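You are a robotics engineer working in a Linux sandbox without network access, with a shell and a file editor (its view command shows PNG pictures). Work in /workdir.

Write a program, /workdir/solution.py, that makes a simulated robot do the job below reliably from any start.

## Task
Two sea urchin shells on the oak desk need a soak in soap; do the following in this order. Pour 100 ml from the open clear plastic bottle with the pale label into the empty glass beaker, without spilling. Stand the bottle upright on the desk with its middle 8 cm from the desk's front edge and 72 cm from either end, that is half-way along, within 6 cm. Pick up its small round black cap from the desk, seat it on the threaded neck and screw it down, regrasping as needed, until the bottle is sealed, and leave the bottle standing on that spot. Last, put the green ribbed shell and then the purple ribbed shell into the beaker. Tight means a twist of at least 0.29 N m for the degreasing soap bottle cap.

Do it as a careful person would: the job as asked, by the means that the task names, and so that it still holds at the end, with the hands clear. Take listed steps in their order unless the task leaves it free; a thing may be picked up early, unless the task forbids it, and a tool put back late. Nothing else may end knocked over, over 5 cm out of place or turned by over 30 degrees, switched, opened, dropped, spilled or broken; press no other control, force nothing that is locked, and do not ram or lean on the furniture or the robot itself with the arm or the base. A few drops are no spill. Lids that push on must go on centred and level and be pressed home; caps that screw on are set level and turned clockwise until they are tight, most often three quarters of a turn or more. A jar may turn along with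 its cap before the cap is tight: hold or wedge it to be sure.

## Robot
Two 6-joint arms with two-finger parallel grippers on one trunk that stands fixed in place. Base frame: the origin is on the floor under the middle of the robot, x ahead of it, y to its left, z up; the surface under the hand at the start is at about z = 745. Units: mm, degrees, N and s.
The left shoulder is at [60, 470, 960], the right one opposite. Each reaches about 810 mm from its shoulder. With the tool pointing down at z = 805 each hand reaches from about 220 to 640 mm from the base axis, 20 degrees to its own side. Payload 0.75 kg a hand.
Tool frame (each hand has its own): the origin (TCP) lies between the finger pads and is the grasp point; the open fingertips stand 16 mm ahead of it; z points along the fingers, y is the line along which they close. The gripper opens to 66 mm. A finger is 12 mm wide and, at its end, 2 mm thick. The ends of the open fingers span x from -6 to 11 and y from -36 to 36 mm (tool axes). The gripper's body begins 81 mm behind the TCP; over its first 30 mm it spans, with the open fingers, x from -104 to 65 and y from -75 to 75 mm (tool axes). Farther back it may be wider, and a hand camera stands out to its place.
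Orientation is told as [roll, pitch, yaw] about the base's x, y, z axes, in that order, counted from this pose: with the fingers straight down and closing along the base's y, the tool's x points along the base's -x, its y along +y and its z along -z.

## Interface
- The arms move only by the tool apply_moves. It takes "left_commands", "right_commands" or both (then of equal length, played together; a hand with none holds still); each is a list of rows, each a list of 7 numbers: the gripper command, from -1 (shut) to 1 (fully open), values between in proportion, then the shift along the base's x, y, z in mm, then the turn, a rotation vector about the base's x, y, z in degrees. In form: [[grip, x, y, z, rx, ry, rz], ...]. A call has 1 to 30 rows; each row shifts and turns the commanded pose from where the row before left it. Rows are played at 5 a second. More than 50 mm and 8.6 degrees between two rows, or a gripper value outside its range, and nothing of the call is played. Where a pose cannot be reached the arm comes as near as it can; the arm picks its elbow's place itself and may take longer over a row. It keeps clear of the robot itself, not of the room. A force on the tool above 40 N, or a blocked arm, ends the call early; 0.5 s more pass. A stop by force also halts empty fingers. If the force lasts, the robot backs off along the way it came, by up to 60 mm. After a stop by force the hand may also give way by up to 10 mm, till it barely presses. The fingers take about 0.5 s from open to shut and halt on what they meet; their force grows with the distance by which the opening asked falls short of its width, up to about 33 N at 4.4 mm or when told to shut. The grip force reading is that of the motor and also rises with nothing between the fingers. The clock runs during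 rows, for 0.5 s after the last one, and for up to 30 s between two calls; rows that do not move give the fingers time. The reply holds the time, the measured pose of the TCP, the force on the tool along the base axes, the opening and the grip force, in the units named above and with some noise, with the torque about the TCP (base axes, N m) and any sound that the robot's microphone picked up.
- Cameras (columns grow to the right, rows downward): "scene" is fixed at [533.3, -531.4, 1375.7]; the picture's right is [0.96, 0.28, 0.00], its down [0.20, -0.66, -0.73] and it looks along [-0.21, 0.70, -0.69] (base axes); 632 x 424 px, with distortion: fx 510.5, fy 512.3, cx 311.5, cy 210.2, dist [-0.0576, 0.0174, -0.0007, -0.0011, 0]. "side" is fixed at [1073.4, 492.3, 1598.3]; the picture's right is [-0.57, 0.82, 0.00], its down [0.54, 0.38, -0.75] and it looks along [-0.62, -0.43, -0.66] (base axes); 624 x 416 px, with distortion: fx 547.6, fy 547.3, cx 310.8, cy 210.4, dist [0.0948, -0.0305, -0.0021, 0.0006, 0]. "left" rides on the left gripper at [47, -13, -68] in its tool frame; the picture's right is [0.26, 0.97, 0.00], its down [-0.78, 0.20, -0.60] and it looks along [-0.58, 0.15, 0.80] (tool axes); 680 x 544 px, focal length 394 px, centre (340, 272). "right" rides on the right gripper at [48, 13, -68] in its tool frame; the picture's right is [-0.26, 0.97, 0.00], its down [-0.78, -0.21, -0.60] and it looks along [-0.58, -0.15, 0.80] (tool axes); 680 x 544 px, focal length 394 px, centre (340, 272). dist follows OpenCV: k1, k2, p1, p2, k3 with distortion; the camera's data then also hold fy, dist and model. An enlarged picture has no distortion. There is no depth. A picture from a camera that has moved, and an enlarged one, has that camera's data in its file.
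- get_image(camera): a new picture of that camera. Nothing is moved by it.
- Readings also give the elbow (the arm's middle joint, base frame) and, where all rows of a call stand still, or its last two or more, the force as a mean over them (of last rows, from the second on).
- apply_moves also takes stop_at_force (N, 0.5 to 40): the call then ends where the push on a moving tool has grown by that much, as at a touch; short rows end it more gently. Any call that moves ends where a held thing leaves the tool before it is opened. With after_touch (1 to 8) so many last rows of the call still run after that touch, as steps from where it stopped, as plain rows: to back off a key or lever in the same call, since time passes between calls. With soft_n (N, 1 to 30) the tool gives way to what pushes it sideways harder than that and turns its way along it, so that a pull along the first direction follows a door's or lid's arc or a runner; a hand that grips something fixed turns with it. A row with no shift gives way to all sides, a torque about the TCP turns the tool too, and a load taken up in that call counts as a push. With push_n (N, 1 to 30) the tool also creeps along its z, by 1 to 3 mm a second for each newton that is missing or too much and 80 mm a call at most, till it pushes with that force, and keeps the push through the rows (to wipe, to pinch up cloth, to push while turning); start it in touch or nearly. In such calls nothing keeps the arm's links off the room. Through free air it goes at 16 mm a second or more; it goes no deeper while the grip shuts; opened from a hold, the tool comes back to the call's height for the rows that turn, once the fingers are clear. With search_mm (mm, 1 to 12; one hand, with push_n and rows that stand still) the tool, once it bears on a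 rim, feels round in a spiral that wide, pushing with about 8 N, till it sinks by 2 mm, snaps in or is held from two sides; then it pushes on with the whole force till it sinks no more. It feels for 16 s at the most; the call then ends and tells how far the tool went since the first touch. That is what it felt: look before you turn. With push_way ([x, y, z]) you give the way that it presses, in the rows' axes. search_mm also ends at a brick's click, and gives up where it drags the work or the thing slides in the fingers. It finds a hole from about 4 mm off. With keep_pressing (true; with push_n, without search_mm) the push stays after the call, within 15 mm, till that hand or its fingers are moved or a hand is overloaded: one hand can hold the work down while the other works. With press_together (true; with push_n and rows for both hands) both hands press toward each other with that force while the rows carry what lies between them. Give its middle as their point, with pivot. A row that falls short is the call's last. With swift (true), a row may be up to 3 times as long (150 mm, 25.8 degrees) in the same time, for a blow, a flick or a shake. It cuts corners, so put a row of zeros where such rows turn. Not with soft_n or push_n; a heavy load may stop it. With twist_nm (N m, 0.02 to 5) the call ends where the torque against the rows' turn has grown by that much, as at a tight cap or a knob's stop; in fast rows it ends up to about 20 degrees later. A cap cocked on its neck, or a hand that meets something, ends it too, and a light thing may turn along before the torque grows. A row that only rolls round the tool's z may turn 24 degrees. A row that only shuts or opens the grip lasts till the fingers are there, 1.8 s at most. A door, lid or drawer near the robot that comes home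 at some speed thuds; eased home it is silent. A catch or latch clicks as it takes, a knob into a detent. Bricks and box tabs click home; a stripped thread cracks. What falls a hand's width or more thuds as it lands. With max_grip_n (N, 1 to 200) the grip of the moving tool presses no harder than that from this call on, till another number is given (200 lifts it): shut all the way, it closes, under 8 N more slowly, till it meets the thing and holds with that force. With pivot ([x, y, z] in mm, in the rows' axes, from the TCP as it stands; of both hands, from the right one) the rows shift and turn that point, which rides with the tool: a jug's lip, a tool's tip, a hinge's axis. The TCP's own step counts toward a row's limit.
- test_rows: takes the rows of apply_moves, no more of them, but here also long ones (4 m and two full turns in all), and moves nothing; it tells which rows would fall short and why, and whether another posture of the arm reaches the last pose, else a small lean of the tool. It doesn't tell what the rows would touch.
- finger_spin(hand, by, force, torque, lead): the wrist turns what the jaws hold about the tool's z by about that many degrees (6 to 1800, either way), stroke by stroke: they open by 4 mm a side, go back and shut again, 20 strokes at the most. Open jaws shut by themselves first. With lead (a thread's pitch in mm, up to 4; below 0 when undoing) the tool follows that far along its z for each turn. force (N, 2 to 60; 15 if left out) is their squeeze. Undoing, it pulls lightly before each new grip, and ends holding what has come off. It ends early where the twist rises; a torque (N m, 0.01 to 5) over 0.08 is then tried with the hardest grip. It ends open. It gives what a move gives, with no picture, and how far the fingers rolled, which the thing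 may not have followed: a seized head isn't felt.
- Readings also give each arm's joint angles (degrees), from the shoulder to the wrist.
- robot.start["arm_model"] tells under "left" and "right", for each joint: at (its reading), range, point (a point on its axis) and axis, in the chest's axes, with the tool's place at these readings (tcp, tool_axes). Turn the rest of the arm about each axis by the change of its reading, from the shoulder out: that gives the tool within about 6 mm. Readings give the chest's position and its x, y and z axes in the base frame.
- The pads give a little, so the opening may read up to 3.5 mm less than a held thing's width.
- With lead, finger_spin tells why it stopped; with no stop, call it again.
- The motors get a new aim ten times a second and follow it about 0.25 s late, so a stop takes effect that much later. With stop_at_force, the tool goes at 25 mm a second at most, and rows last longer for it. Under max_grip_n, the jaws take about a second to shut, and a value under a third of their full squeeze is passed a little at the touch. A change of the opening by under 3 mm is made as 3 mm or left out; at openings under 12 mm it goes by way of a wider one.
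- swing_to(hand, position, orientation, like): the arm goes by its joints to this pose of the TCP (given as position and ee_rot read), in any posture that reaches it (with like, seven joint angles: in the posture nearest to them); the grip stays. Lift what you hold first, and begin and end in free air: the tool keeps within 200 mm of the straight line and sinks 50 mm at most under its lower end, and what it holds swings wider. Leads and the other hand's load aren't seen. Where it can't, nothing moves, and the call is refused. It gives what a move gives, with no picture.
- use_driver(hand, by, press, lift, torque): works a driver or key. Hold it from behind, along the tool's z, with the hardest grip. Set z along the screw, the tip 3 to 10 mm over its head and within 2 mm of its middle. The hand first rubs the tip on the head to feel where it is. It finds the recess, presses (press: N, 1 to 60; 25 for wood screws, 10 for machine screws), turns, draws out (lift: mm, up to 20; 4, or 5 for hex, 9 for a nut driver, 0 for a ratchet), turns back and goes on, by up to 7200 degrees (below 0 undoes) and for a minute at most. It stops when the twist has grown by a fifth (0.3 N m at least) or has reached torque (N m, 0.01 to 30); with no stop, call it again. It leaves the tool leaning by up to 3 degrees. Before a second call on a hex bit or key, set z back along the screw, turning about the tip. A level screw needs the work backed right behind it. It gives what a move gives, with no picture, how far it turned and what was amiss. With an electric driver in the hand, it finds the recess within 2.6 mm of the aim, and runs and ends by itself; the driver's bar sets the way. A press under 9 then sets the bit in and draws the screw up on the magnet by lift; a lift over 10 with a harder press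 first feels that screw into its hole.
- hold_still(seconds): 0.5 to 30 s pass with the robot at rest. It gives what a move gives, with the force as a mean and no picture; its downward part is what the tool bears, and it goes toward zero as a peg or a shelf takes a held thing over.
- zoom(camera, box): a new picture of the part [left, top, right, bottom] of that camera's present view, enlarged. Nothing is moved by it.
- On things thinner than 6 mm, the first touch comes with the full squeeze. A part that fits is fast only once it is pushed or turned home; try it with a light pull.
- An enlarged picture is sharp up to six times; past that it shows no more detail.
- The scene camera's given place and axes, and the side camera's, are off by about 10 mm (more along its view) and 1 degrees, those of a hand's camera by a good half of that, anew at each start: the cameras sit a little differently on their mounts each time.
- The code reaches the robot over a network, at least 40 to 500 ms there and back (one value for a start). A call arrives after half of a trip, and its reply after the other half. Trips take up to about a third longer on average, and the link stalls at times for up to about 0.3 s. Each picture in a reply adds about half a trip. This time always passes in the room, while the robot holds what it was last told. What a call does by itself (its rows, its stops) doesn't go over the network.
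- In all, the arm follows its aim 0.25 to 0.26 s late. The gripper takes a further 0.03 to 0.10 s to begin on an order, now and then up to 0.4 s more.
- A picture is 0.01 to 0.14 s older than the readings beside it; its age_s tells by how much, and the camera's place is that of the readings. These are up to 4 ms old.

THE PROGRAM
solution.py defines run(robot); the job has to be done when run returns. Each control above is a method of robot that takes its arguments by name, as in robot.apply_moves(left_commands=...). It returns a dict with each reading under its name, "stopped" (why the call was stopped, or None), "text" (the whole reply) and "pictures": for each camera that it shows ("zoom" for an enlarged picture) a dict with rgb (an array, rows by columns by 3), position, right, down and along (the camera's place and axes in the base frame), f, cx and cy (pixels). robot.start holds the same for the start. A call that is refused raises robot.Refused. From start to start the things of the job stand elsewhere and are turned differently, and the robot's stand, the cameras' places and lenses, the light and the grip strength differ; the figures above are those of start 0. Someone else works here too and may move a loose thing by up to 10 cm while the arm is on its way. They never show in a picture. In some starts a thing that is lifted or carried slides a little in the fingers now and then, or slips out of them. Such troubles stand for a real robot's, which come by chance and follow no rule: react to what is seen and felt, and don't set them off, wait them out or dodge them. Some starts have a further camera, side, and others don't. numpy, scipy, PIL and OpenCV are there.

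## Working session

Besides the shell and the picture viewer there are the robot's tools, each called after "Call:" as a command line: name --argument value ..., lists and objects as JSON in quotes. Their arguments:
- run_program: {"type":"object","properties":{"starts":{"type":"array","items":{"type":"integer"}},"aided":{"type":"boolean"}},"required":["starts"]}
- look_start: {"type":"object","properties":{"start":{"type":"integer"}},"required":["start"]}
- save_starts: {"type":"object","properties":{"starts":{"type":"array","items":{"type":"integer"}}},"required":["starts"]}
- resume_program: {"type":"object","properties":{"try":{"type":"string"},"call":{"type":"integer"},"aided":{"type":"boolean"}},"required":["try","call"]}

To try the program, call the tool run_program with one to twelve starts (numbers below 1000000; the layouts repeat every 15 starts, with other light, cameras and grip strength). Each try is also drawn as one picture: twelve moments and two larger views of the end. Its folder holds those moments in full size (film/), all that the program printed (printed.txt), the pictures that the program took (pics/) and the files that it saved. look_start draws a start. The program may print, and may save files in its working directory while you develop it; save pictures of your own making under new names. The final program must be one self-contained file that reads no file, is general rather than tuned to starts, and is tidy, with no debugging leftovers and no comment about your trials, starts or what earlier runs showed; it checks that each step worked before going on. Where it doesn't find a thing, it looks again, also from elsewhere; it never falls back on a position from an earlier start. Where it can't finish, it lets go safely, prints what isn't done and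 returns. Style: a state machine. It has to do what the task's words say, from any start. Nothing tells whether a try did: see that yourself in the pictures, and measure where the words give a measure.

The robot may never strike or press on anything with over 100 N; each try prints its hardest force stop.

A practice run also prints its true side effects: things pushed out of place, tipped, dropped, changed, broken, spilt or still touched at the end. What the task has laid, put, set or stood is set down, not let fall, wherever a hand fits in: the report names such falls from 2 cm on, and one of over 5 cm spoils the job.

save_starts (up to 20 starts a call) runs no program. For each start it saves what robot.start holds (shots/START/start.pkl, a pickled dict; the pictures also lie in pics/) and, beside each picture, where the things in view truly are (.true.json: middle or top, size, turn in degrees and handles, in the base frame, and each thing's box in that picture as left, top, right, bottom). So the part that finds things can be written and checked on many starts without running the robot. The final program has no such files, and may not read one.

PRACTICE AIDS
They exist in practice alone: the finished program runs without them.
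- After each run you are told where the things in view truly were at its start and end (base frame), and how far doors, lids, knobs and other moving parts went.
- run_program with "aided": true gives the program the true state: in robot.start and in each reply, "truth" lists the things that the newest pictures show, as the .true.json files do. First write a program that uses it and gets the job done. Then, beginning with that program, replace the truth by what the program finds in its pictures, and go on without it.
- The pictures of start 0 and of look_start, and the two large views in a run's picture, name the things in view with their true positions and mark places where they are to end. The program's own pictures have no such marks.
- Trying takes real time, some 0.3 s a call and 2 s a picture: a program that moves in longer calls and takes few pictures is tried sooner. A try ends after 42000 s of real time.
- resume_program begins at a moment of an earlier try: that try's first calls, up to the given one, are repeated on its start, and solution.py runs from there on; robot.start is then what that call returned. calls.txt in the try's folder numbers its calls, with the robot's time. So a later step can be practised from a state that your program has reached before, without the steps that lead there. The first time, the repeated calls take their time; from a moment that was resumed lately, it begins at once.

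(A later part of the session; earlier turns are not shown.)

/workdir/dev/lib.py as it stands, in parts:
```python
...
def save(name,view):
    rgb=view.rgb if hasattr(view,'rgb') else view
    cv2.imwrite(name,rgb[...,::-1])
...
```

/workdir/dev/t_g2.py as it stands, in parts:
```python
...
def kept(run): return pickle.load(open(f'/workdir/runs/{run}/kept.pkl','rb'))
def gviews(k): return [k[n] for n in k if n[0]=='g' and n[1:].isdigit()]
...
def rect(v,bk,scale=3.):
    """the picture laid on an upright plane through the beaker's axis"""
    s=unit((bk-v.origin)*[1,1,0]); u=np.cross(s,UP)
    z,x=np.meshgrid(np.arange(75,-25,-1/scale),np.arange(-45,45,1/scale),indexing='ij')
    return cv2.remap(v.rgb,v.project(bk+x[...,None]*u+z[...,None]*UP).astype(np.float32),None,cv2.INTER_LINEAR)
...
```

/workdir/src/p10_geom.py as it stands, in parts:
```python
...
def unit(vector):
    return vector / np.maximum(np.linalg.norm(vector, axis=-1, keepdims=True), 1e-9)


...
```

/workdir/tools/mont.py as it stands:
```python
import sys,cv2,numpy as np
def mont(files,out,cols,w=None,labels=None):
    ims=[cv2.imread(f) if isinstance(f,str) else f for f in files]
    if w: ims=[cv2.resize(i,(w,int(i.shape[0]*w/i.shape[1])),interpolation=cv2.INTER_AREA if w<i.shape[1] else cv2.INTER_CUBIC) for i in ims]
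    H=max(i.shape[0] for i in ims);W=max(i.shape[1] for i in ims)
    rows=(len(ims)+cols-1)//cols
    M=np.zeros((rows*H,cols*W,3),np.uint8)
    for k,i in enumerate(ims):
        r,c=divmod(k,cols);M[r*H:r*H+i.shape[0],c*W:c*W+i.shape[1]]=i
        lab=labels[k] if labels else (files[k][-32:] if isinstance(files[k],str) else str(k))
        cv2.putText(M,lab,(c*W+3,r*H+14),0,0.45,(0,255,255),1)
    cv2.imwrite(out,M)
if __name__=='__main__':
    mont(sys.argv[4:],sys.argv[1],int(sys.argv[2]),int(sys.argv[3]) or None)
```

```bash
cd /workdir; cat src/p75_hold.py src/p78_handle.py src/p88_shell.py
```

```text
# ---------------------------------------------------------------------------
# Ways to hold things
# ---------------------------------------------------------------------------

# Balls (height, radius) along the axis of each thing that is carried.
CARRIED = {"bottle": [(20, 32), (50, 32), (80, 32), (104, 30), (128, 21), (148, 18)],
           "cap": [(8, 18)], "green shell": [(12, 20)], "purple shell": [(12, 21)]}
# The squeeze for each thing, and the least and the most that the opening then reads.
GRIPS = {"bottle": (200.0, 46.0, 61.5), "cap": (14.0, 27.0, 37.0),
         "green shell": (6.0, 33.0, 45.0), "purple shell": (6.0, 35.0, 47.0)}
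FULL_OPENING = 66.0
APPROACH = 65.0             # the last, straight part of the way to a thing
LIFT = 32.0                 # things are carried this far over the desk where they can be
SLIDE = 15.0                # about how far a thing slides in the fingers, if it does


@dataclass
class Hold:
    """How a thing sits in the fingers."""
    name: str
    upright: np.ndarray     # the tool's axes when it stands upright, at azimuth 0
    foot: np.ndarray        # the middle of its foot, tool axes
    bend: float             # the posture of the wrist
    taken_from: np.ndarray | None = None

    @classmethod
    def planned(cls, name, dip, height, gripped_at, bend):
        """The thing's axis, at this height, passes through gripped_at (tool axes)."""
        upright = tool_axes(0.0, dip)
        return cls(name, upright, np.array(gripped_at) - height * (UP @ upright), bend)

    @property
    def axis(self):
        return UP @ self.upright

    @property
    def load(self):
        return np.array([np.r_[self.foot + z * self.axis, r] for z, r in CARRIED[self.name]])

    def pose(self, foot, azimuth):
        """The tool's pose that stands the thing's foot there."""
        axes = axis_turn(2, azimuth) @ self.upright
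        return foot - axes @ self.foot, axes

    def point(self, pose, height=0.0):
        """Where the thing's axis is at this height, for this pose of the tool."""
        return pose[0] + pose[1] @ (self.foot + height * self.axis)

    def azimuth(self, axes):
        return bearing((axes @ self.upright.T)[..., 0])


def fingertip_holds(name):
    """Holds of a low thing from above, each with a cost that grows with the hand's slant."""
    return [(Hold.planned(name, dip, SHAPES[name].height, (2.0, 0.0, 11.0), bend),
             (90.0 - dip) / 6.0)
            for dip in (90.0, 82.0, 74.0, 66.0, 58.0, 52.0) for bend in (1.0, -1.0)]


def azimuths_for(arm, place, spread=60.0):
    """Directions in which the hand may point at this place, and how awkward each is."""
    offsets = np.arange(-spread, spread + 1.0, 5.0)
    return bearing(place - arm.kin.shoulder) + offsets, (offsets / 25.0) ** 2


def way_cost(world, arm, joints, least=6.0, **options):
    """How poor each way (a row of postures) is; infinite if it is blocked or jerky."""
    room = world.room(arm, joints, low=True, **options).min(axis=-1)
    smooth = np.abs(np.diff(joints, axis=-2)).max(axis=(-1, -2)) < 40.0
    stretch = ((62.0 - joints[..., 2].min(axis=-1)).clip(0.0) / 7.0) ** 2
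    bend = np.abs(joints[..., 4] - arm.zero[4]).min(axis=-1)
    cost = ((30.0 - room).clip(0.0) / 6.0) ** 2 + stretch + (17.0 - bend).clip(0.0) / 2.0
    return np.where(smooth & (room > least) & (bend > LEAST_BEND), cost, np.inf)


def approaches(world, arm, hold, foot, **options):
    """Azimuths from which the open hand can reach the thing along its z, and their costs."""
    azimuths, cost = azimuths_for(arm, foot, 60.0 if hold.name == "bottle" else 100.0)
    place, axes = hold.pose(foot, azimuths[:, None])
    joints = arm.kin.inverse(place - np.linspace(0.0, APPROACH, 4)[:, None] * axes[..., 2], axes,
                             hold.bend)
    cost += way_cost(world, arm, joints, opening=FULL_OPENING, load=NO_LOAD, ignore=(hold.name,),
                     **options)
    return azimuths, cost if world.fits(hold.name, foot) else cost + np.inf


@dataclass
class Grasp:
    cost: float
    arm: Arm
    hold: Hold
    foot: np.ndarray
    azimuth: float


def grasp_at(world, arm, hold, foot, extra=0.0, **options):
    """The best way for this arm to have this hold on a thing that stands at foot."""
    azimuths, costs = approaches(world, arm, hold, foot, **options)
    return Grasp(costs.min() + extra, arm, hold, foot, azimuths[costs.argmin()])


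def least_cost(ways):
    return min((way.cost for way in ways), default=np.inf)


def cheapest(ways, what, failure=Setback):
    best = min(ways, key=lambda way: way.cost, default=None)
    if best is None or not np.isfinite(best.cost):
        raise failure(f"there is no way to {what}")
    return best


def carrying_path(world, arm, place, axes):
    """Postures that take the held thing, upright and as low as it can go, to this pose of
    the tool: up, across or round what is in the way, and down. None if there is no way."""
    (start, start_axes), hold = arm.pose, arm.hold
    crowd = world.crowd(arm)
    halfway = from_rotvec(to_rotvec(axes @ start_axes.T) / 2.0) @ start_axes
    aside = np.cross(UP, unit((place - start) * [1, 1, 0]))
    lowest = max(start[2], place[2], world.top + LIFT - (axes @ hold.foot)[2])
    best, best_cost = None, np.inf
    for rise, detour in itertools.product((0, 20, 45, 75, 110, 150), (0, 50, -50, 100, -100, 160, -160)):
        if 0.1 * rise + 0.01 * abs(detour) < best_cost:
            via = (start + place) / 2.0 + detour * aside
            level = [(np.r_[point[:2], lowest + rise], turn)
                     for point, turn in ((start, start_axes), (via, halfway), (place, axes))]
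            path = arm.kin.straight([(start, start_axes), *level, (place, axes)], hold.bend)
            room = world.room(arm, path, low=True, crowd=crowd)
            wanted = min(room[0], room[-1], 22.0) - 2.0
            cost = 0.1 * rise + 0.01 * abs(detour) + max(wanted - room.min(), 0.0)
            if (room.min() > max(min(wanted, 8.0), -50.0) and cost < best_cost
                    and np.abs(np.diff(path, axis=0)).max() < 20.0
                    and np.abs(path[:, 4] - arm.zero[4]).min() > LEAST_BEND - 1.0):
                best, best_cost = path, cost
    return best


# ---------------------------------------------------------------------------
# Picking up and setting down
# ---------------------------------------------------------------------------

class Handler(Crew):
    """A crew that also picks things up and sets them down."""

    def confirm(self, name, views, free=LEVEL, foot=None):
        """Checks that the views show the thing about where it is noted; gives its place."""
        shape = self.shapes[name]
        noted = (self.world.places[name] if foot is None else foot) + shape.height * UP
        centre, fit, seen = refine(shape, views, noted, free=free)
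        log("confirm", name, len(views), centre - noted, "%.2f %.1f" % (fit, seen))
        if fit < shape.least_fit or seen < 0.45:
            raise Missing(name)
        return centre - shape.height * UP

    def grasp(self, way):
        """Measures the thing's place, reaches for it and shuts the fingers on it."""
        arm, hold, places = way.arm, way.hold, self.world.places
        self.set_grip(arm, FULL_OPENING)
        afar = self.locate(hold.name, arm)
        place, axes = hold.pose(places[hold.name], way.azimuth)
        self.go(arm, arm.kin.inverse(place - APPROACH * axes[:, 2], axes, hold.bend), within=2.0)
        near = self.look(arm)
        self.confirm(hold.name, [near], near.axes.T[:2])
        if unit(near.origin - place) @ unit(afar.origin - place) < 0.9:
            places[hold.name] = self.confirm(hold.name, [afar, near], np.eye(3))
        else:
            places[hold.name] = self.confirm(hold.name, [near])
        place, axes = hold.pose(places[hold.name], way.azimuth)
        self.ease(arm, place - (45.0 if hold.name == "bottle" else 22.0) * axes[:, 2], axes)
        self.confirm(hold.name, [self.look(arm)], near.axes.T[:2])
        self.ease(arm, place - 6.0 * axes[:, 2], axes)      # settling must not meet the desk
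        self.glide(arm, place, axes, speed=3.0)
        self.squeeze(arm, hold.name)

    def pick_up(self, way):
        self.grasp(way)
        arm, foot = way.arm, self.world.places.pop(way.hold.name)
        place, axes = arm.pose
        centred = (foot - place) @ axes * [1.0, 0.0, 1.0]
        log("in hand less planned", centred - way.hold.foot)
        arm.hold = replace(way.hold, foot=centred, taken_from=foot)
        self.glide(arm, place + LIFT * UP, rest=3)
        arm.learn()
        self.check_hold(arm)

    def ease(self, arm, place, axes, within=1.0):
        """Glides slowly to a pose in free air and settles there."""
        self.glide(arm, place, axes, speed=8.0)
        self.settle(arm, arm.solve(place, axes), within)

    def squeeze(self, arm, name, force=None):
        usual, least, most = GRIPS[name]
        self.set_grip(arm, 0.0, force or usual)
        log("squeeze", name, arm.width, self.reply[arm.name + "_gripper_force"])
        if not least < arm.width < most:
            raise Missing(name, "is not between the fingers")

    def check_hold(self, arm):
        if arm.width < GRIPS[arm.hold.name][1]:
            raise Missing(arm.hold.name, "has slipped out of the fingers")

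    def shift_in_hand(self, arm, view):
        """How far the hand's own camera shows a small thing to be from its place in the
        fingers, tool axes. It is 0 if the picture does not tell."""
        hold, shape, (_, axes) = arm.hold, SHAPES[arm.hold.name], arm.pose
        expected = hold.point(arm.pose, shape.height)
        centre, fit, seen = refine(shape, [view], expected, axes @ hold.axis, axes.T[:2])
        log("in hand", hold.name, (centre - expected) @ axes, "%.2f %.1f" % (fit, seen))
        return (centre - expected) @ axes * (fit > shape.sure_fit and seen > 0.3)

    def carry(self, arm, place, axes):
        """Takes the held thing to this pose of the tool, low over the desk if it can."""
        goal = arm.kin.inverse(place, axes, arm.hold.bend)
        path = carrying_path(self.world, arm, place, axes)
        if path is None:
            path = self.world.route(arm, goal)
        if path is None:
            raise BadHold(f"there is no free way for the {arm.hold.name}")
        self.follow(arm, path, speed=20.0, rest=3)
        self.settle(arm, goal, 1.5)
        self.check_hold(arm)

    def set_down(self, arm, foot, azimuth):
        """Lowers the held thing until the desk bears it, and lets go of it."""
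        place, axes = arm.hold.pose(foot, azimuth)
        self.carry(arm, place + 26.0 * UP, axes)
        for height in np.arange(18.0, -30.0, -4.0):
            self.glide(arm, place + height * UP, axes, speed=4.0, rest=1)
            if (arm.pose[0] - place)[2] > height + 4.0:
                break
        log("touched at", height, arm.pose[0] - place, arm.force)
        self.let_go(arm)

    def put_back(self, arm):
        """Sets the held thing, which may hang lower than it did, down on a free place: where
        it was taken from, or near there."""
        hold = arm.hold
        feet = np.vstack([hold.taken_from, self.world.free_spots(hold.name)])
        ways = [grasp_at(self.world, arm, hold, foot, 0.2 * level_distance(foot, hold.taken_from))
                for foot in feet]
        way = cheapest(ways, f"lay the {hold.name} down")
        arm.hold = replace(hold, foot=hold.foot - SLIDE * hold.axis)
        self.set_down(arm, way.foot, way.azimuth)

    def let_go(self, arm):
        """Opens the fingers and draws the hand back, noting the place of what it held."""
        if arm.hold:
            self.world.places[arm.hold.name] = np.r_[arm.hold.point(arm.pose)[:2], self.world.top]
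            arm.hold = None
        self.set_grip(arm, FULL_OPENING)
        place, axes = arm.pose
        self.glide(arm, place - APPROACH * axes[:, 2])

    def withdraw(self, arm):
        """Takes a hand that holds nothing back and up, out of the way of all things."""
        if joint_distance(arm.joints, arm.home) > 5.0:
            with contextlib.suppress(Setback):
                if arm.hold or arm.pose[0][2] < self.world.top + 200.0:
                    self.let_go(arm)
                    raised = arm.joints - [0.0, 15.0, 0.0, 0.0, 0.0, 0.0]
                    if self.world.room(arm, raised[None], crowd=self.world.crowd(arm)) > 10.0:
                        self.follow(arm, [raised])
            self.set_grip(arm, FULL_OPENING)
            self.park(arm)


# ---------------------------------------------------------------------------
# Shells
# ---------------------------------------------------------------------------

RELEASE_PLAY = 5.0          # the fingers open by this much to let a shell go
RELAY_COST = 15.0
HOVER = 35.0                # a shell waits this far over the place where it is let go


def finger_points(opening):
    """Points along the outer edges of both fingers, tool axes."""
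    table = np.array(FINGER[::-1], float)
    z = np.arange(-50.0, 17.0, 2.0)
    low, high, outer = (np.interp(z, table[:, 0], table[:, k]) for k in (1, 2, 4))
    return np.vstack([np.column_stack([x, side * (outer + opening / 2.0 - 33.0), z])
                      for x in (low, high) for side in (1.0, -1.0)])


def release_place(hold, axes, opening):
    """Where the tool, turned like axes, holds a shell lowest in the beaker's mouth; from
    the beaker's foot."""
    middle = axes @ (hold.foot + SHAPES[hold.name].height * hold.axis)
    fingers = finger_points(opening + 1.0) @ axes.T - middle
    too_wide = np.hypot(fingers[:, 0], fingers[:, 1]) > Gauge.RADIUS - 3.0
    return (SHAPES["beaker"].height + 2.0 - fingers[too_wide, 2].min()) * UP - middle


@dataclass
class Drop:
    cost: float
    axes: np.ndarray
    bend: float


def drops(world, arm, hold):
    """Ways for this arm to lower a shell into the beaker's mouth."""
    beaker = world.places["beaker"]
    azimuths, awkward = azimuths_for(arm, beaker)
    for dip, bend in itertools.product((90.0, 80.0, 70.0, 60.0, 50.0, 42.0), (1.0, -1.0)):
        axes = tool_axes(azimuths, dip)
        offset = release_place(hold, tool_axes(0.0, dip), 47.0)
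        places = beaker + axis_turn(2, azimuths) @ offset
        joints = arm.kin.inverse(places[:, None] + np.array([0.0, HOVER])[:, None] * UP,
                                 axes[:, None], bend)
        costs = awkward + (90.0 - dip) / 4.0 + way_cost(
            world, arm, joints, opening=48.0, load=NO_LOAD, ignore=("beaker", hold.name))
        yield Drop(costs.min(), axes[costs.argmin()], bend)


def shows_afloat(view, name, beaker):
    """Whether the view shows this shell in the beaker, bright on the dark soap."""
    points = beaker + 38.0 * UP + np.array([circle(radius, 24) for radius in (8, 16, 22, 27)])
    tone = sampled(tones(view), view.project(points))
    log("afloat", name, np.mean((SHAPES[name].shade(tone) > 0.15) & (tone[..., 0] > 3.7)))
    return np.mean((SHAPES[name].shade(tone) > 0.15) & (tone[..., 0] > 3.7)) > 0.08


def best_grasp(world, arm, name, foot):
    return min((grasp_at(world, arm, hold, foot, extra) for hold, extra in fingertip_holds(name)),
               key=lambda way: way.cost)


@dataclass
class ShellWay:
    cost: float
    grasp: Grasp
    relay: Grasp | None     # how the shell is first laid down for the other hand


def shell_ways(world, name):
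    for arm, other in itertools.permutations(world.arms):
        grasp = best_grasp(world, arm, name, world.places[name])
        direct, second = (min(drop.cost for drop in drops(world, hand, grasp.hold))
                          for hand in (arm, other))
        yield ShellWay(grasp.cost + direct, grasp, None)
        if np.isfinite(grasp.cost) and second + RELAY_COST < direct:
            for foot in world.free_spots(name)[:5]:
                relay = grasp_at(world, arm, grasp.hold, foot)
                cost = relay.cost + best_grasp(world, other, name, foot).cost + second
                yield ShellWay(grasp.cost + cost + RELAY_COST, grasp, relay)
```

```bash
cd /workdir; cat src/p85_cap.py src/p90_job.py
```

```text
# ---------------------------------------------------------------------------
# Capping
# ---------------------------------------------------------------------------

# Level holds of the standing bottle, which leave room over its neck.
STEADYING_HOLDS = [Hold.planned("bottle", dip, height, (0.0, 0.0, -2.0), -1.0)
                   for dip, height in ((9.0, 80.0), (16.0, 72.0))]


@dataclass
class CapWay:
    cost: float
    steadying: Grasp        # of the bottle, by the other hand
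    hold: Hold              # of the cap
    stroke: np.ndarray      # the azimuths through which the hand turns the cap


def strokes(world, arm, hold, top, crowd):
    """The best stroke (cost, azimuths) by which this hold turns a cap on the bottle."""
    azimuths = bearing(top - arm.kin.shoulder) + np.arange(100.0, -101.0, -10.0)
    feet = top + np.array([-14.0, 10.0, 35.0])[:, None] * UP
    joints = arm.kin.inverse(*hold.pose(feet, azimuths[:, None]), hold.bend)
    costs = way_cost(world, arm, joints, opening=50.0, load=NO_LOAD, ignore=("bottle", "cap"),
                     crowd=crowd)
    ways = [(costs[first:first + count].max() + 60.0 / (count - 1), azimuths[first:first + count])
            for count in (6, 8, 10, 13) for first in range(len(azimuths) - count + 1)]
    return min(ways, key=lambda way: way[0])


def cap_ways(world, foot):
    """Ways to steady the bottle that stands at foot with one hand and cap it with the other."""
    world, cap = world.imagined("bottle", foot), world.places["cap"]
    for holder, capper in itertools.permutations(world.arms):
        grasps = [(grasp_at(world, capper, hold, cap, extra).cost, extra, hold)
                  for hold, extra in fingertip_holds("cap")]
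        grasps = sorted((g for g in grasps if np.isfinite(g[0])), key=lambda g: g[0])[:5]
        for steady in STEADYING_HOLDS:
            azimuths, costs = approaches(world, holder, steady, foot)
            for k in np.argsort(costs)[:np.isfinite(costs).sum()][:9:2]:
                joints = holder.kin.inverse(*steady.pose(foot, azimuths[k]), steady.bend)
                crowd = world.balls(holder, joints, 56.0, NO_LOAD)
                for _, extra, hold in grasps:
                    cost, stroke = strokes(world, capper, hold, foot + BOTTLE_HEIGHT * UP, crowd)
                    if np.isfinite(cost):
                        cost = grasp_at(world, capper, hold, cap, cost + extra, crowd=crowd).cost
                        steadying = Grasp(costs[k], holder, steady, foot, azimuths[k])
                        yield CapWay(costs[k] + cost, steadying, hold, stroke)


class Capping:
    """Seats the held cap on the bottle, which the other hand steadies, and screws it down."""

    SEATED = -6.0           # a cap that is lower than this has slid over the neck
    FIRM, TIGHT = 0.33, 0.55    # twists as read, which includes some of the wrist's friction
    LEAST_TURN, MOST_TURN = 95.0, 900.0

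    def __init__(self, crew, arm, stroke):
        self.crew, self.arm, self.stroke = crew, arm, stroke
        self.hold = arm.hold
        self.top = crew.world.places["bottle"] + BOTTLE_HEIGHT * UP
        self.cap_height = None      # once it sits on the neck
        self.turned = self.turned_firmly = 0.0

    def pose(self, height, azimuth):
        """The tool's pose with the cap's lower edge this far over the bottle's top."""
        return self.hold.pose(self.top + height * UP, azimuth)

    def joints(self, height, azimuths):
        return self.arm.kin.inverse(*self.pose(height, np.array(azimuths)), self.hold.bend)

    @property
    def height(self):
        return (self.hold.point(self.arm.pose) - self.top)[2]

    @property
    def twist(self):
        """The torque with which the cap resists being turned."""
        along = self.arm.pose[1][:, 2]
        return self.arm.moment @ along / along[2]

    def report(self, tag):
        arm = self.arm
        log(tag, "t %.0f" % self.crew.reply["t"], self.hold.point(arm.pose) - self.top, "az %.0f" % self.hold.azimuth(arm.pose[1]),
            "w", arm.width, self.crew.reply["stopped"], self.crew.tr("bottle"))

    def hover(self):
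        """Brings the cap over the neck, and measures both with the hand's camera."""
        crew, arm = self.crew, self.arm
        view = crew.look(arm); crew.keep("caphand", view)
        shift = crew.shift_in_hand(arm, view)
        if np.linalg.norm(shift) < 4.0:
            self.hold.foot = self.hold.foot + shift
            crew.carry(arm, *self.pose(28.0, self.stroke[0]))
            view = crew.look(arm); crew.keep("neck", view)
            shift = crew.shift_in_hand(arm, view)
        if np.linalg.norm(shift) >= 4.0:
            raise BadHold("the cap has slid in the fingers")
        collar = self.top - (BOTTLE_HEIGHT - SHAPES["bottle"].height) * UP
        centre, fit, seen = refine(SHAPES["bottle"], [view], collar)
        log("neck", centre - collar, "%.2f %.1f" % (fit, seen))
        if fit > 0.15:
            self.top = self.top + centre - collar

    def seat(self):
        """Lowers the cap over the neck; if it bears on the rim, the hand feels for the way."""
        crew, arm, azimuth = self.crew, self.arm, self.stroke[0]
        crew.ease(arm, *self.pose(4.0, azimuth), within=0.6)
        self.report("over")
        crew.glide(arm, *self.pose(-6.0, azimuth), speed=2.5, rest=3)
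        self.report("first")
        if self.height < -3.0:
            crew.glide(arm, *self.pose(-13.0, azimuth), speed=2.5, rest=3)
        self.report("seated")
        if self.height > self.SEATED:
            crew.send(arm, arm.order[None], rest=3, push_n=10.0, search_mm=6.0, push_way=[0, 0, -1])
            log(crew.reply["text"][-400:])
            arm.resync()
            self.report("searched")
            if self.height > self.SEATED:
                self.take_off("the cap does not slide over the neck")
            self.top[:2] = self.hold.point(arm.pose)[:2]
        arm.hold, self.cap_height = None, self.height

    def take_off(self, why):
        """Turns the cap back and lifts it off, to be laid down and gripped anew."""
        self.arm.hold = self.hold
        self.turn_back(self.height)
        self.crew.glide(self.arm, *self.pose(28.0, self.stroke[0]), speed=6.0)
        raise BadHold(why)

    def turn_back(self, height):
        """Turns the hand about the neck to the start of its stroke."""
        middle = self.stroke.mean()
        now = middle + wrapped(self.hold.azimuth(self.arm.pose[1]) - middle)
        path = self.joints(height, np.linspace(now, self.stroke[0], 12))
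        self.crew.follow(self.arm, path, rest=2)

    def regrip(self):
        """Takes hold of the cap on the neck at the start of a stroke."""
        crew, arm = self.crew, self.arm
        crew.set_grip(arm, 52.0)
        if np.linalg.norm(self.hold.point(arm.pose) - self.top) > 25.0:
            crew.go(arm, self.joints(35.0, self.stroke[0]), within=2.0)
            crew.ease(arm, *self.pose(self.cap_height, self.stroke[0]))
        self.turn_back(self.cap_height)
        crew.settle(arm, self.joints(self.cap_height, self.stroke[0]), 1.0)
        crew.squeeze(arm, "cap", 200.0)

    def turn(self):
        """One stroke, pressing lightly; tells whether the cap is tight. If the fingers
        are too weak for TIGHT, they slip on the cap at a twist that is still enough."""
        azimuths, twist, before = np.arange(self.stroke[0] - 5.0, self.stroke[-1] - 1.0, -5.0), 0.0, 0.0
        path = self.joints(self.cap_height - 3.0, azimuths)
        trace = []
        while len(path) and not (before > 0.2 and twist > self.TIGHT) and self.turned_firmly < 25.0:
            part, path = np.split(path, [1 if twist > 0.2 else 3])
            self.crew.send(self.arm, self.arm.orders_along(part))
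            before, twist = twist, self.twist
            self.turned += 5.0 * len(part)
            self.turned_firmly += 5.0 * (twist > self.FIRM)
            trace.append("%.0f:%.2f" % (self.turned, twist))
        log(*trace); self.report("turned")
        self.cap_height = max(self.height, self.cap_height - 1.3)
        return (before > 0.2 and twist > self.TIGHT) or self.turned_firmly >= 25.0

    def screw(self):
        """Turns the cap stroke by stroke until it is tight."""
        self.regrip()
        while not self.turn():
            if self.turned > self.MOST_TURN:
                self.take_off("the cap does not take the thread")
            self.regrip()
        if self.turned < self.LEAST_TURN:
            self.take_off("the cap is cocked")
        self.crew.set_grip(self.arm, 52.0)
        self.crew.keep("tight", self.crew.look(self.arm))


# ---------------------------------------------------------------------------
# The job
# ---------------------------------------------------------------------------

SHELLS = ("green shell", "purple shell")
POURING, STANDING = "pour the soap", "stand the bottle on its spot"
CAPPING, SOAKING = "screw the cap down", "put the {} into the beaker"
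SPOT_PLAY = (22.0, 38.0)    # the bottle may be stood so far off the spot, to be in reach
SPOT_LIMIT = 47.0           # found farther off than this, it is stood anew


class Job(Handler):
    """The state machine. Each state is a method that gives the name of the next one, or
    raises a Setback; then the hands recover and the state is tried again."""

    # Where a state needs a thing in the hand: the state that fetches it.
    FETCHED_BY = {"aim_bottle": "take_bottle", "pour": "take_bottle",
                  "stand_bottle": "take_bottle", "seat_cap": "take_cap",
                  "pass_shell": "take_shell", "drop_shell": "take_shell"}
    MOST_VISITS = 9         # to any one state

    def __init__(self, robot):
        super().__init__(robot)
        self.to_do = [POURING, STANDING, CAPPING, *map(SOAKING.format, SHELLS)]
        self.shells = list(SHELLS)
        self.holds_tried = np.zeros(2 * len(POURING_HOLDS))
        self.holder = None      # the arm that steadies the bottle
        self.pouring = self.cap_way = self.capping = self.relay = None

    def run(self, state="survey"):
        visits, trouble = collections.Counter(), None
        while state != "done":
            visits[state] += 1
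            if visits[state] > self.MOST_VISITS:
                self.give_up()
                break
            try:
                if trouble:
                    state = self.recover(state, trouble)
                self.checkpoint(state)
                state, trouble = getattr(self, state)(), None
            except Setback as setback:
                print(f"Setback in {state}: {setback}")
                log(f"SETBACK in {state}: {setback}")
                trouble = setback
        print("Not done: " + "; ".join(self.to_do) if self.to_do else "The job is done.")

    @property
    def carrier(self):
        return next((arm for arm in self.arms if arm.hold), None)

    def tick_off(self, step):
        self.to_do = [other for other in self.to_do if other != step]

    @property
    def busy(self):
        return [arm for arm in self.arms if arm.hold or arm is self.holder]

    def recover(self, state, trouble):
        """Clears the empty hands away, lays down what has slid, finds what is missing, and
        gives the state to go on in."""
        missing = trouble.name if isinstance(trouble, Missing) else None
        if self.carrier and self.carrier.hold.name == missing:
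            self.withdraw(self.carrier)
        self.end_pouring(rise=70.0 * (missing == "beaker"))
        if missing == "bottle":
            self.holder = None
        for arm in self.arms:
            if arm not in self.busy:
                self.withdraw(arm)
        if self.carrier and isinstance(trouble, BadHold):
            self.put_back(self.carrier)
        if missing in SHELLS and state != "take_shell":
            return "check_shell"
        if missing and not self.search(missing, self.busy):
            raise Setback(f"the {missing} was not found")
        if self.carrier:
            return {"pour": "aim_bottle", "screw_cap": "seat_cap"}.get(state, state)
        if state == "screw_cap" and "cap" in self.world.places:
            return "take_cap"
        return self.FETCHED_BY.get(state, state)

    def end_pouring(self, rise=0.0):
        """Turns the bottle upright again, so much higher than it was, if it is tilted."""
        pouring, self.pouring = self.pouring, None
        if pouring and pouring.tilt and self.carrier:
            pouring.beaker = pouring.beaker + rise * UP
            pouring.swing(0.0)

    def give_up(self):
        """Sets down what is held and clears the hands."""
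        with contextlib.suppress(Setback):
            self.end_pouring()
            if self.carrier:
                self.put_back(self.carrier)
        for arm in sorted(self.arms, key=lambda arm: arm is self.holder):
            with contextlib.suppress(Setback):
                self.withdraw(arm)

    def survey(self):
        """Calibrates the arms, and finds the things and the desk."""
        self.calibrate()
        self.find_things()
        self.find_desk()
        for name in SHAPES:
            if name not in self.world.places and not self.search(name):
                raise Setback(f"the {name} was not found")
        return "take_bottle"

    def feet(self):
        """Places for the bottle, on or near the asked spot, each with the cost of the work
        that is left to do round it."""
        spot = np.r_[self.world.desk.spot[:2], self.world.top]
        for foot in np.vstack([spot, *(spot + circle(radius, 8) for radius in SPOT_PLAY)]):
            world = self.world.imagined("bottle", foot)
            cost = (level_distance(foot, spot) / 14.0) ** 2
            if CAPPING in self.to_do:
                cost += least_cost(cap_ways(world, foot))
            for name in self.shells:
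                cost += min(least_cost(best_grasp(world, arm, name, world.places[name])
                                       for arm in self.arms), 200.0)
            yield foot, cost

    def standing(self, arm, hold, feet):
        """The best way to stand the bottle, held like this, on one of feet."""
        return min((grasp_at(self.world, arm, hold, foot, cost) for foot, cost in feet),
                   key=lambda way: way.cost)

    def take_bottle(self):
        world, ways, feet = self.world, [], list(self.feet())
        foot, to_pour = world.places["bottle"], POURING in self.to_do
        for tried, (arm, hold) in zip(self.holds_tried, itertools.product(self.arms, POURING_HOLDS)):
            cost = 25.0 * tried + self.standing(arm, hold, feet).cost
            if to_pour:
                cost += least_cost(pour_ways(world, arm, hold, foot))
            ways.append(grasp_at(world, arm, hold, foot, cost))
        way = cheapest(ways, "take the bottle")
        if to_pour:
            self.locate("beaker", way.arm)
        self.pick_up(way)
        self.holds_tried += [other is way for other in ways]
        self.ring("lifted", way.arm)
        return "aim_bottle" if to_pour else "stand_bottle"

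    def aim_bottle(self):
        arm = self.carrier
        pourings = (Pouring(self, arm, way)
                    for way in pour_ways(self.world, arm, arm.hold, arm.pose[0]))
        self.pouring = next((pouring for pouring in pourings if pouring.watchable()), None)
        if self.pouring is None:
            raise BadHold("there is no way to pour")
        self.pouring.aim()
        return "pour"

    def pour(self):
        pouring = self.pouring
        pouring.fill()
        self.tick_off(POURING)
        print(f"Poured {pouring.content:.0f} ml.")
        self.end_pouring()
        self.keep("gend", pouring.picture()); log("end read", pouring.gauge.read(self.kept["gend"])); self.kept["bk"] = pouring.beaker; self.ring("poured", self.carrier)
        self.park(pouring.watcher)
        return "stand_bottle"

    def stand_bottle(self):
        arm = self.carrier
        way = cheapest([self.standing(arm, arm.hold, self.feet())], "stand the bottle", BadHold)
        self.set_down(arm, way.foot, way.azimuth)
        self.park(arm)
        return "steady_bottle" if CAPPING in self.to_do else "inspect"

    def steady_bottle(self):
        """One hand takes hold of the standing bottle, after the other has measured its place."""
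        places = self.world.places
        ways = [way for way in cap_ways(self.world, places["bottle"]) if np.isfinite(way.cost)]
        if not ways or level_distance(places["bottle"], self.world.desk.spot) > SPOT_LIMIT:
            return "take_bottle"
        self.cap_way = way = cheapest(ways, "cap the bottle")
        log("cap way", way.cost, way.steadying.arm.name, way.steadying.azimuth, way.hold.axis, way.hold.bend, way.stroke[[0, -1]])
        holder = way.steadying.arm
        self.locate("bottle", self.other(holder))
        seen = places["bottle"]
        self.park(self.other(holder))
        self.grasp(way.steadying)
        log("holder less capper", places["bottle"] - seen, way.steadying.hold.point(holder.pose) - seen)
        if level_distance(places["bottle"], seen) < 7.0:
            places["bottle"] = np.r_[seen[:2], places["bottle"][2]]
        self.holder = holder
        self.tick_off(STANDING)
        return "take_cap"

    def take_cap(self):
        if self.holder is None:
            return "steady_bottle"
        capper = self.other(self.holder)
        way = grasp_at(self.world, capper, self.cap_way.hold, self.world.places["cap"],
                       crowd=self.world.crowd(capper))
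        if not np.isfinite(way.cost):
            return "free_bottle"
        self.pick_up(way)
        return "seat_cap"

    def seat_cap(self):
        capping = Capping(self, self.carrier, self.cap_way.stroke)
        capping.hover()
        capping.seat()
        self.capping = capping
        return "screw_cap"

    def screw_cap(self):
        self.capping.screw()
        self.tick_off(CAPPING)
        self.shapes["bottle"] = CAPPED_BOTTLE
        return "free_bottle"

    def free_bottle(self):
        for arm in (self.other(self.holder), self.holder):
            self.withdraw(arm)
        self.holder = None
        return "steady_bottle" if CAPPING in self.to_do else "take_shell"

    def take_shell(self):
        way = cheapest(shell_ways(self.world, self.shells[0]), f"take the {self.shells[0]}")
        arm, self.relay = way.grasp.arm, way.relay
        log("shell way", self.shells[0], arm.name, way.cost, way.grasp.hold.axis, way.relay and way.relay.foot)
        self.park(self.other(arm))
        if self.relay is None:
            self.locate("beaker", arm)
        self.pick_up(way.grasp)
        return "drop_shell" if self.relay is None else "pass_shell"

    def pass_shell(self):
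        """Lays the shell down within the other hand's reach."""
        self.set_down(self.carrier, self.relay.foot, self.relay.azimuth)
        return "take_shell"

    def drop_shell(self):
        """Lowers the shell into the beaker as far as the fingers fit, and lets it go."""
        arm, places = self.carrier, self.world.places
        hold, opening = arm.hold, arm.width + RELEASE_PLAY
        drop = cheapest(drops(self.world, arm, hold), "reach the beaker", BadHold)
        place = places["beaker"] + release_place(hold, drop.axes, opening)
        self.go(arm, arm.kin.inverse(place + HOVER * UP, drop.axes, drop.bend), within=2.0)
        self.check_hold(arm)
        view = self.look(arm)
        hold.foot = hold.foot + self.shift_in_hand(arm, view)
        places["beaker"] = self.confirm("beaker", [view])
        place = places["beaker"] + release_place(hold, drop.axes, opening)
        self.ease(arm, place + 18.0 * UP, drop.axes)
        self.confirm("beaker", [self.look(arm)])
        self.ease(arm, place, drop.axes)
        self.check_hold(arm)
        arm.hold = None
        self.set_grip(arm, opening)
        self.glide(arm, place + HOVER * UP, speed=8.0)
        self.set_grip(arm, FULL_OPENING)
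        return "check_shell"

    def check_shell(self):
        """Looks for the shell in the beaker and, if it is not there, on the desk."""
        name, beaker = self.shells[0], self.world.places["beaker"]
        for arm in sorted(self.arms, key=lambda arm: level_distance(arm.pose[0], beaker)):
            view = self.look_at(arm, beaker + 70.0 * UP, *CLOSE_SIGHTS, ("beaker",))
            if view and shows_afloat(view, name, beaker):
                self.keep("after" + name[0], view)
                self.world.places.pop(name, None)
                self.tick_off(SOAKING.format(self.shells.pop(0)))
                return "take_shell" if self.shells else "inspect"
            self.park(arm)
        if not self.search(name):
            raise Setback(f"the {name} was not found")
        return "take_shell"

    def inspect(self):
        """Checks that the capped bottle is still on its spot, and clears the hands."""
        places = self.world.places
        arms = sorted(self.arms, key=lambda arm: level_distance(arm.pose[0], places["bottle"]))
        self.park(arms[1])
        self.locate("bottle", arms[0])
        self.park(arms[0])
        if level_distance(places["bottle"], self.world.desk.spot) > SPOT_LIMIT:
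            self.to_do = [STANDING]
            return "take_bottle"
        self.tick_off(STANDING)
        return "done"


def run(robot):
    Job(robot).run()
```

```bash
cd /workdir; cat dev/lib.py dev/t_g2.py dev/t_rep.py; ls runs | tail -15
```

```text
import glob,pickle,sys,os
exec(compile(''.join(open(f).read() for f in sorted(glob.glob('/workdir/src/p*.py'))),'/workdir/view/all.py','exec'))
open('/workdir/view/all.py','w').write(''.join(open(f).read() for f in sorted(glob.glob('/workdir/src/p*.py'))))
np.set_printoptions(suppress=True,linewidth=200,precision=2)

import warnings; warnings.simplefilter('ignore')
sys.path.insert(0,'/workdir/tools')
from mont import mont
LAY={0:(-135,(488,92),(459,-39),(625,99),(566,170),(450,-164),(523,-81)),1:(-90,(380,210),(397,89),(510,349),(380,320),(506,-53),(555,114)),2:(-135,(488,92),(430,-4),(547,20),(566,170),(349,-168),(503,-81)),3:(-90,(330,210),(419,256),(510,262),(330,320),(444,22),(445,124)),4:(-90,(380,160),(449,250),(534,135),(380,270),(458,-26),(425,85)),5:(-90,(380,160),(373,69),(525,296),(380,270),(463,88),(518,150)),6:(-135,(488,21),(439,-120),(601,-107),(566,99),(438,-282),(522,-185)),7:(-90,(380,210),(393,246),(525,279),(380,320),(475,21),(554,42)),8:(-90,(380,160),(431,148),(541,299),(380,270),(528,-48),(463,44)),9:(-90,(430,160),(496,107),(587,247),(430,270),(471,0),(546,-20)),10:(-90,(330,210),(390,48),(433,253),(330,320),(487,0),(428,143)),11:(-135,(382,-85),(427,-188),(521,-63),(460,-7),(337,-248),(418,-291)),12:(-135,(488,21),(392,-66),(606,-68),(566,99),(405,-285),(535,-176)),13:(-90,(330,160),(384,169),(501,187),(330,270),(433,-16),(511,99)),14:(-90,(330,210),(323,75),(461,258),(330,320),(420,58),(497,110))}
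NAMES=['goal','bottle','beaker','cap','green shell','purple shell']
def true_xy(s,name): return np.array(LAY[s%15][1+NAMES.index(name)],float)
def load_cal(s):
    arms,V,*_=pickle.load(open(f'/workdir/runs/006_start{s}/cal.pkl','rb'))
    for v in V: v.place()
    return arms,V
def fake_world(s):
    st=pickle.load(open(f'/workdir/shots/{s%15}/start.pkl','rb'))
    arms=[Arm(n,st) for n in ('left','right')]
    for a in arms: a.motor=a.home.copy()
    w=World(arms)
    w.places={n:np.r_[true_xy(s,n),745.] for n in NAMES[1:]}
    w.desk=Desk(np.r_[true_xy(s,'goal'),745.],heading(LAY[s%15][0]+90.))
    return arms,w
_LOG=[None]
def log(*a):
    if _LOG[0] is None: _LOG[0]=open('out.txt','w') if not os.getcwd().endswith('dev') else sys.stdout
    print(*a,file=_LOG[0],flush=True)
def load_run(path):
    key,arms,world,views,pairs,cov=pickle.load(open(path,'rb'))
    for v in views: v.tones=None
    return arms,world,views
def dev_crew(robot,cls=None):
    """a crew with the cached calibration of this start"""
    c=(cls or Crew)(robot)
    key=np.r_[robot.start['left_position'],robot.start['right_position']]
    for path in sorted(glob.glob('/workdir/dev/cache/*.pkl')):
        k,zs,places,top,spot,inward,s=pickle.load(open(path,'rb'))
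        if np.abs(k-key).max()<1.0:
            for a,(z,m,e) in zip(c.arms,zs): a.zero,a.mount,a.extra_lead=z,m,e
            c.world.places,c.world.top,c.world.desk=places,top,Desk(spot,inward)
            c.s=s
            for a in c.arms: c.park(a)
            return c
    raise RuntimeError('no cache')
def save(name,view):
    rgb=view.rgb if hasattr(view,'rgb') else view
    cv2.imwrite(name,rgb[...,::-1])
def truth(reply,*words):
    return [(t['name'],t.get('centre'),{k:v for k,v in t.items() if k not in('name','centre','size','box','yaw','foot_top_z')}) for t in reply.get('truth',[]) if any(w in t['name'] for w in words)]
def _keep(self,name,view):
    self.__dict__.setdefault('kept',{})[name]=view; view.tones=None
    save(name+'.png',view); pickle.dump(self.kept,open('kept.pkl','wb'))
def _tr(self,word):
    if 'truth' not in self.robot.start: return ''
    out={}
    for cam in ('scene','left'):
        for t in self.robot.get_image(camera=cam).get('truth',[]):
            if word in t['name']: out[tuple(t['centre'])]={k:v for k,v in t.items() if k not in('name','centre','size','box','foot_top_z')}
        if out: break
    return out
Crew.keep=_keep; Crew.tr=_tr
class Counting:
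    def __init__(s,r,n=0): s._r=r; s.count=n
    def __getattr__(s,k):
        v=getattr(s._r,k)
        if k in('start','Refused'): return v
        def f(**a):
            s.count+=1; r=v(**a)
            if r.get('sound') or 'ound' in r.get('text','').replace('around',''): log('SOUND',s.count,r['text'][-160:].replace('\n',' '))
            return r
        return f
def _checkpoint(self,state):
    self.pause(0.5)
    log('##',state,'call',self.robot.count,'t %.0f'%self.reply['t'])
    r,k,cal=self.robot,self.__dict__.pop('kept',{}),self.calibration; self.robot=None; self.calibration=None
    pickle.dump((self,state,r.count),open('cp_%.2f.pkl'%self.reply['t'],'wb')); self.robot,self.kept,self.calibration=r,k,cal
def _ring(self,tag,arm):
    t=self.tr('soap bottle'); c=arm.hold.point(arm.pose,79.)
    if t:
        k=min(t,key=lambda k:np.linalg.norm(c-k)); ax=arm.pose[1]@arm.hold.axis
        log('truth',tag,np.array(k)-c,'tilt',t[k]['tilt'],'vs %.0f'%np.degrees(np.arccos(ax[2])),'w',arm.width)
    v=self.look(arm); self.keep('own'+tag,v); self.kept['hold'+tag]=(copy.copy(arm.hold),arm.pose)
Job.checkpoint=_checkpoint; Crew.ring=_ring
def _keep(self,name,view):
    self.__dict__.setdefault('kept',{})[name]=view; view.tones=None
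Crew.keep=_keep
def dev_run(robot,cached=True,state='take_bottle',prep=None):
    import traceback
    c=None
    try:
        if robot.start['t']>0:
            path=sorted(glob.glob('/workdir/runs/*/cp_%.2f.pkl'%robot.start['t']))[-1]
            c,state,n=pickle.load(open(path,'rb')); c.robot=Counting(robot,n)
        else:
            try: assert cached; c=dev_crew(Counting(robot),Job)
            except (RuntimeError,AssertionError): c=Job(Counting(robot)); state='survey'
        if prep: state=prep(c) or state
        c.run(state)
        if 'truth' not in robot.start: pass
    except Exception: log(traceback.format_exc()[-900:]); print('EXC')
    pickle.dump(getattr(c,'kept',{}),open('kept.pkl','wb')); log('END')
from t_rep import *
def kept(run): return pickle.load(open(f'/workdir/runs/{run}/kept.pkl','rb'))
def gviews(k): return [k[n] for n in k if n[0]=='g' and n[1:].isdigit()]
def crop(v,bk,z0=-12,z1=70):
    p=v.project(np.vstack([circle(42.,24)+bk+z*UP for z in (z0,z1)])); a=np.maximum(p.min(0).astype(int),0); b=p.max(0).astype(int)
    return v.rgb[a[1]:b[1],a[0]:b[0]]
def rect(v,bk,scale=3.):
    """the picture laid on an upright plane through the beaker's axis"""
    s=unit((bk-v.origin)*[1,1,0]); u=np.cross(s,UP)
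    z,x=np.meshgrid(np.arange(75,-25,-1/scale),np.arange(-45,45,1/scale),indexing='ij')
    return cv2.remap(v.rgb,v.project(bk+x[...,None]*u+z[...,None]*UP).astype(np.float32),None,cv2.INTER_LINEAR)
if __name__=='__main__':
    rows=[]
    for s in (29,22,24,26):
        k=kept(f'019_start{s}'); g=gviews(k); bk=k['bk']
        print(s,'elev %.0f dist %.0f'%(np.degrees(np.arcsin(unit(k['gref'].origin-bk-30*UP)[2])),np.linalg.norm(k['gref'].origin-bk)))
        rows.append(np.hstack([rect(v,bk) for v in (k['gref'],g[3],g[len(g)*2//3],g[-1],k['gend'])]))
    save('/workdir/view/m.png',np.vstack(rows))
from lib import *
import lib
def load(run,t=None,state=None,nth=0):
    out=[]
    for p in sorted(glob.glob(f'/workdir/runs/{run}/cp_*.pkl'),key=lambda p:float(p.split('cp_')[1][:-4])):
        c,st,n=pickle.load(open(p,'rb'))
        if (t is None or abs(c.reply['t']-t)<1.5) and (state is None or st==state): out.append(c)
    return out[nth]
class Stop(Exception): pass
if __name__=='__main__':
    c=load('019_start30',321.6)
    def send(self,arm,orders,rest=0,**o):
        print(arm.name,'from',arm.joints); print(np.c_[orders,arm.kin.forward(orders)[0]][:12].round(0)); raise Stop
    Job.send=send
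    try: c.steady_bottle()
    except Stop: pass
    for run,t in (('019_start30',338.7),('019_start30',366),('019_start20',617),('019_start23',599),('019_start25',643)):
        c=load(run,t)
        for a in c.arms: print(run,t,a.name,'order',a.order.round(0),'motor',a.motor.round(0))
    print(c.arms[0].kin.limits.T)
017_start1
018_start1
019_start20
019_start21
019_start22
019_start23
019_start24
019_start25
019_start26
019_start27
019_start28
019_start29
019_start30
019_start32
020_start1
```

```bash
cd /workdir/dev; cat > t_g3.py <<'E'
from t_g2 import *
rows=[]
for s in map(int,sys.argv[1:]):
    k=kept(f'019_start{s}'); g=gviews(k); bk=k.get('bk')
    if bk is None: print(s,'no bk',list(k)); continue
    print(s,len(g),'elev %.0f dist %.0f'%(np.degrees(np.arcsin(unit(k['gref'].origin-bk-30*UP)[2])),np.linalg.norm(k['gref'].origin-bk)))
    rows.append(np.hstack([rect(v,bk) for v in (k['gref'],g[0],g[3],g[len(g)*2//3],g[-1],k['gend'])]))
save('/workdir/view/m.png',np.vstack(rows))
E
python t_g3.py 20 21 22 23 24; cp ../view/m.png ../view/m1.png; python t_g3.py 25 26 27 29 30 32; for s in 20 21 22 23 24 25 26 27 29 30 32; do echo == $s; grep -E "first gush|^tip|end read|backdrop" ../runs/019_start$s/out.txt | cut -c1-200; done
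```

```text
20 20 elev 19 dist 290
21 24 elev 20 dist 292
22 21 elev 20 dist 292
23 25 elev 20 dist 351
24 18 elev 20 dist 351
25 11 elev 20 dist 240
26 23 elev 20 dist 243
27 18 elev 20 dist 242
29 26 elev 20 dist 242
30 12 elev 19 dist 242
32 31 elev 20 dist 242
== 20
backdrop 120.21965
first gush 87.0 [19, 20, 20, 8, 31, 31]
tip 87.0 7.5 92.4 3 [65, 84, 80, 79]
tip 91.5 6.8 89.5 1 [78]
tip 91.4 7.5 89.4 1 [81, 80]
tip 91.6 8.2 89.6 1 [81]
tip 91.8 8.9 89.8 1 [93, 88, 89]
tip 92.5 8.9 90.5 1 [102, 98, 100]
end read 98.31
== 21
backdrop 81.85354
first gush 90.0 [11, 20, 20, 20, 20, 20, 20, 20, 6, 47, 56, 57]
tip 90.0 7.5 93.0 3 [88, 99, 86, 86]
tip 92.8 6.8 90.8 1 [87]
tip 92.9 7.5 90.9 1 [86]
tip 92.7 8.2 90.7 1 [100, 93, 94]
tip 93.6 8.2 91.6 1 [114, 103, 103]
end read 100.00500000000001
== 22
backdrop 96.217316
first gush 90.0 [9, 16, 16, 16, 15, 16, 16, 15, 5, 47, 55, 54]
tip 90.0 7.5 93.2 3 [82, 92, 87, 88]
tip 93.2 6.8 91.2 1 [88]
tip 93.2 7.5 91.2 1 [88]
tip 93.2 8.2 91.2 1 [99, 96, 96]
end read 111.02250000000001
== 23
backdrop 127.71005
first gush 92.0 [15, 20, 19, 20, 20, 20, 20, 20, 20, 52, 66, 70, 71]
tip 92.0 6.8 90.0 1 [70]
tip 91.9 7.5 89.9 1 [70]
tip 91.9 8.2 89.9 1 [71]
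tip 92.0 8.9 90.0 1 [85, 80, 80]
tip 92.8 8.9 90.8 1 [97, 92, 92]
tip 93.9 8.9 91.9 1 [105, 103, 103]
end read 100.00500000000001
== 24
backdrop 121.612686
first gush 92.0 [18, 20, 20, 20, 20, 20, 20, 20, 20, 22, 58, 67, 67]
tip 92.0 6.8 90.0 1 [67]
tip 92.0 7.5 90.0 1 [81, 82]
tip 93.5 7.5 91.5 1 [96, 96]
end read 88.14
== 25
backdrop 133.22092
first gush 89.0 [15, 33, 36, 36]
tip 89.0 7.5 93.9 3 [75, 91, 89]
tip 94.0 6.8 92.0 1 [89]
tip 94.0 7.5 92.0 1 [101, 97, 97]
end read 95.7675
== 26
backdrop 196.21277
first gush 92.0 [11, 5, 22, 22, 22, 19, 22, 22, 22, 22, 22, 22, 25, 64, 78, 71, 70]
tip 92.0 6.8 90.0 1 [70]
tip 92.0 7.5 90.0 1 [70]
tip 92.0 8.2 90.0 1 [89, 90]
tip 93.9 8.2 91.9 1 [103, 104]
end read 97.4625
== 27
backdrop 81.14239
first gush 89.0 [15, 35, 44, 43]
tip 89.0 7.5 93.3 3 [69, 75, 74]
tip 91.9 6.8 89.9 1 [73]
tip 91.8 7.5 89.8 1 [72]
tip 91.7 8.2 89.7 1 [81, 79, 79]
tip 92.4 8.2 90.4 1 [98, 90, 90]
tip 93.4 8.2 91.4 1 [106, 97, 97]
end read 98.31
== 29
backdrop 119.530464
first gush 104.0 [15, 20, 20, 20, 20, 20, 20, 20, 20, 20, 7, 20, 20, 20, 20, 20, 20, 20, 20, 20, 20, 7, 8, 7]
tip 104.0 7.7 111.7 3 [20, 20]
end read 20.0
== 30
backdrop 114.603134
first gush 91.0 [25, 50, 57, 57]
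tip 91.0 7.5 94.0 3 [86, 98, 94, 94]
tip 94.6 6.8 92.6 1 [95]
tip 94.6 7.5 92.6 1 [100, 103, 103]
end read 100.8525
== 32
backdrop 87.88846
first gush 90.0 [3, 6, 2, 5, 9, 7, 8, 7, 9, 9, 9, 8, 16, 36, 47, 50, 49]
tip 90.0 7.5 93.7 3 [81, 91, 85, 86]
tip 93.5 6.8 91.5 1 [85]
tip 93.4 7.5 91.4 1 [85]
tip 93.4 8.2 91.4 1 [85]
tip 93.4 8.9 91.4 1 [94, 102, 92, 92]
tip 94.1 8.9 92.1 1 [117, 102, 103]
end read 100.8525
```

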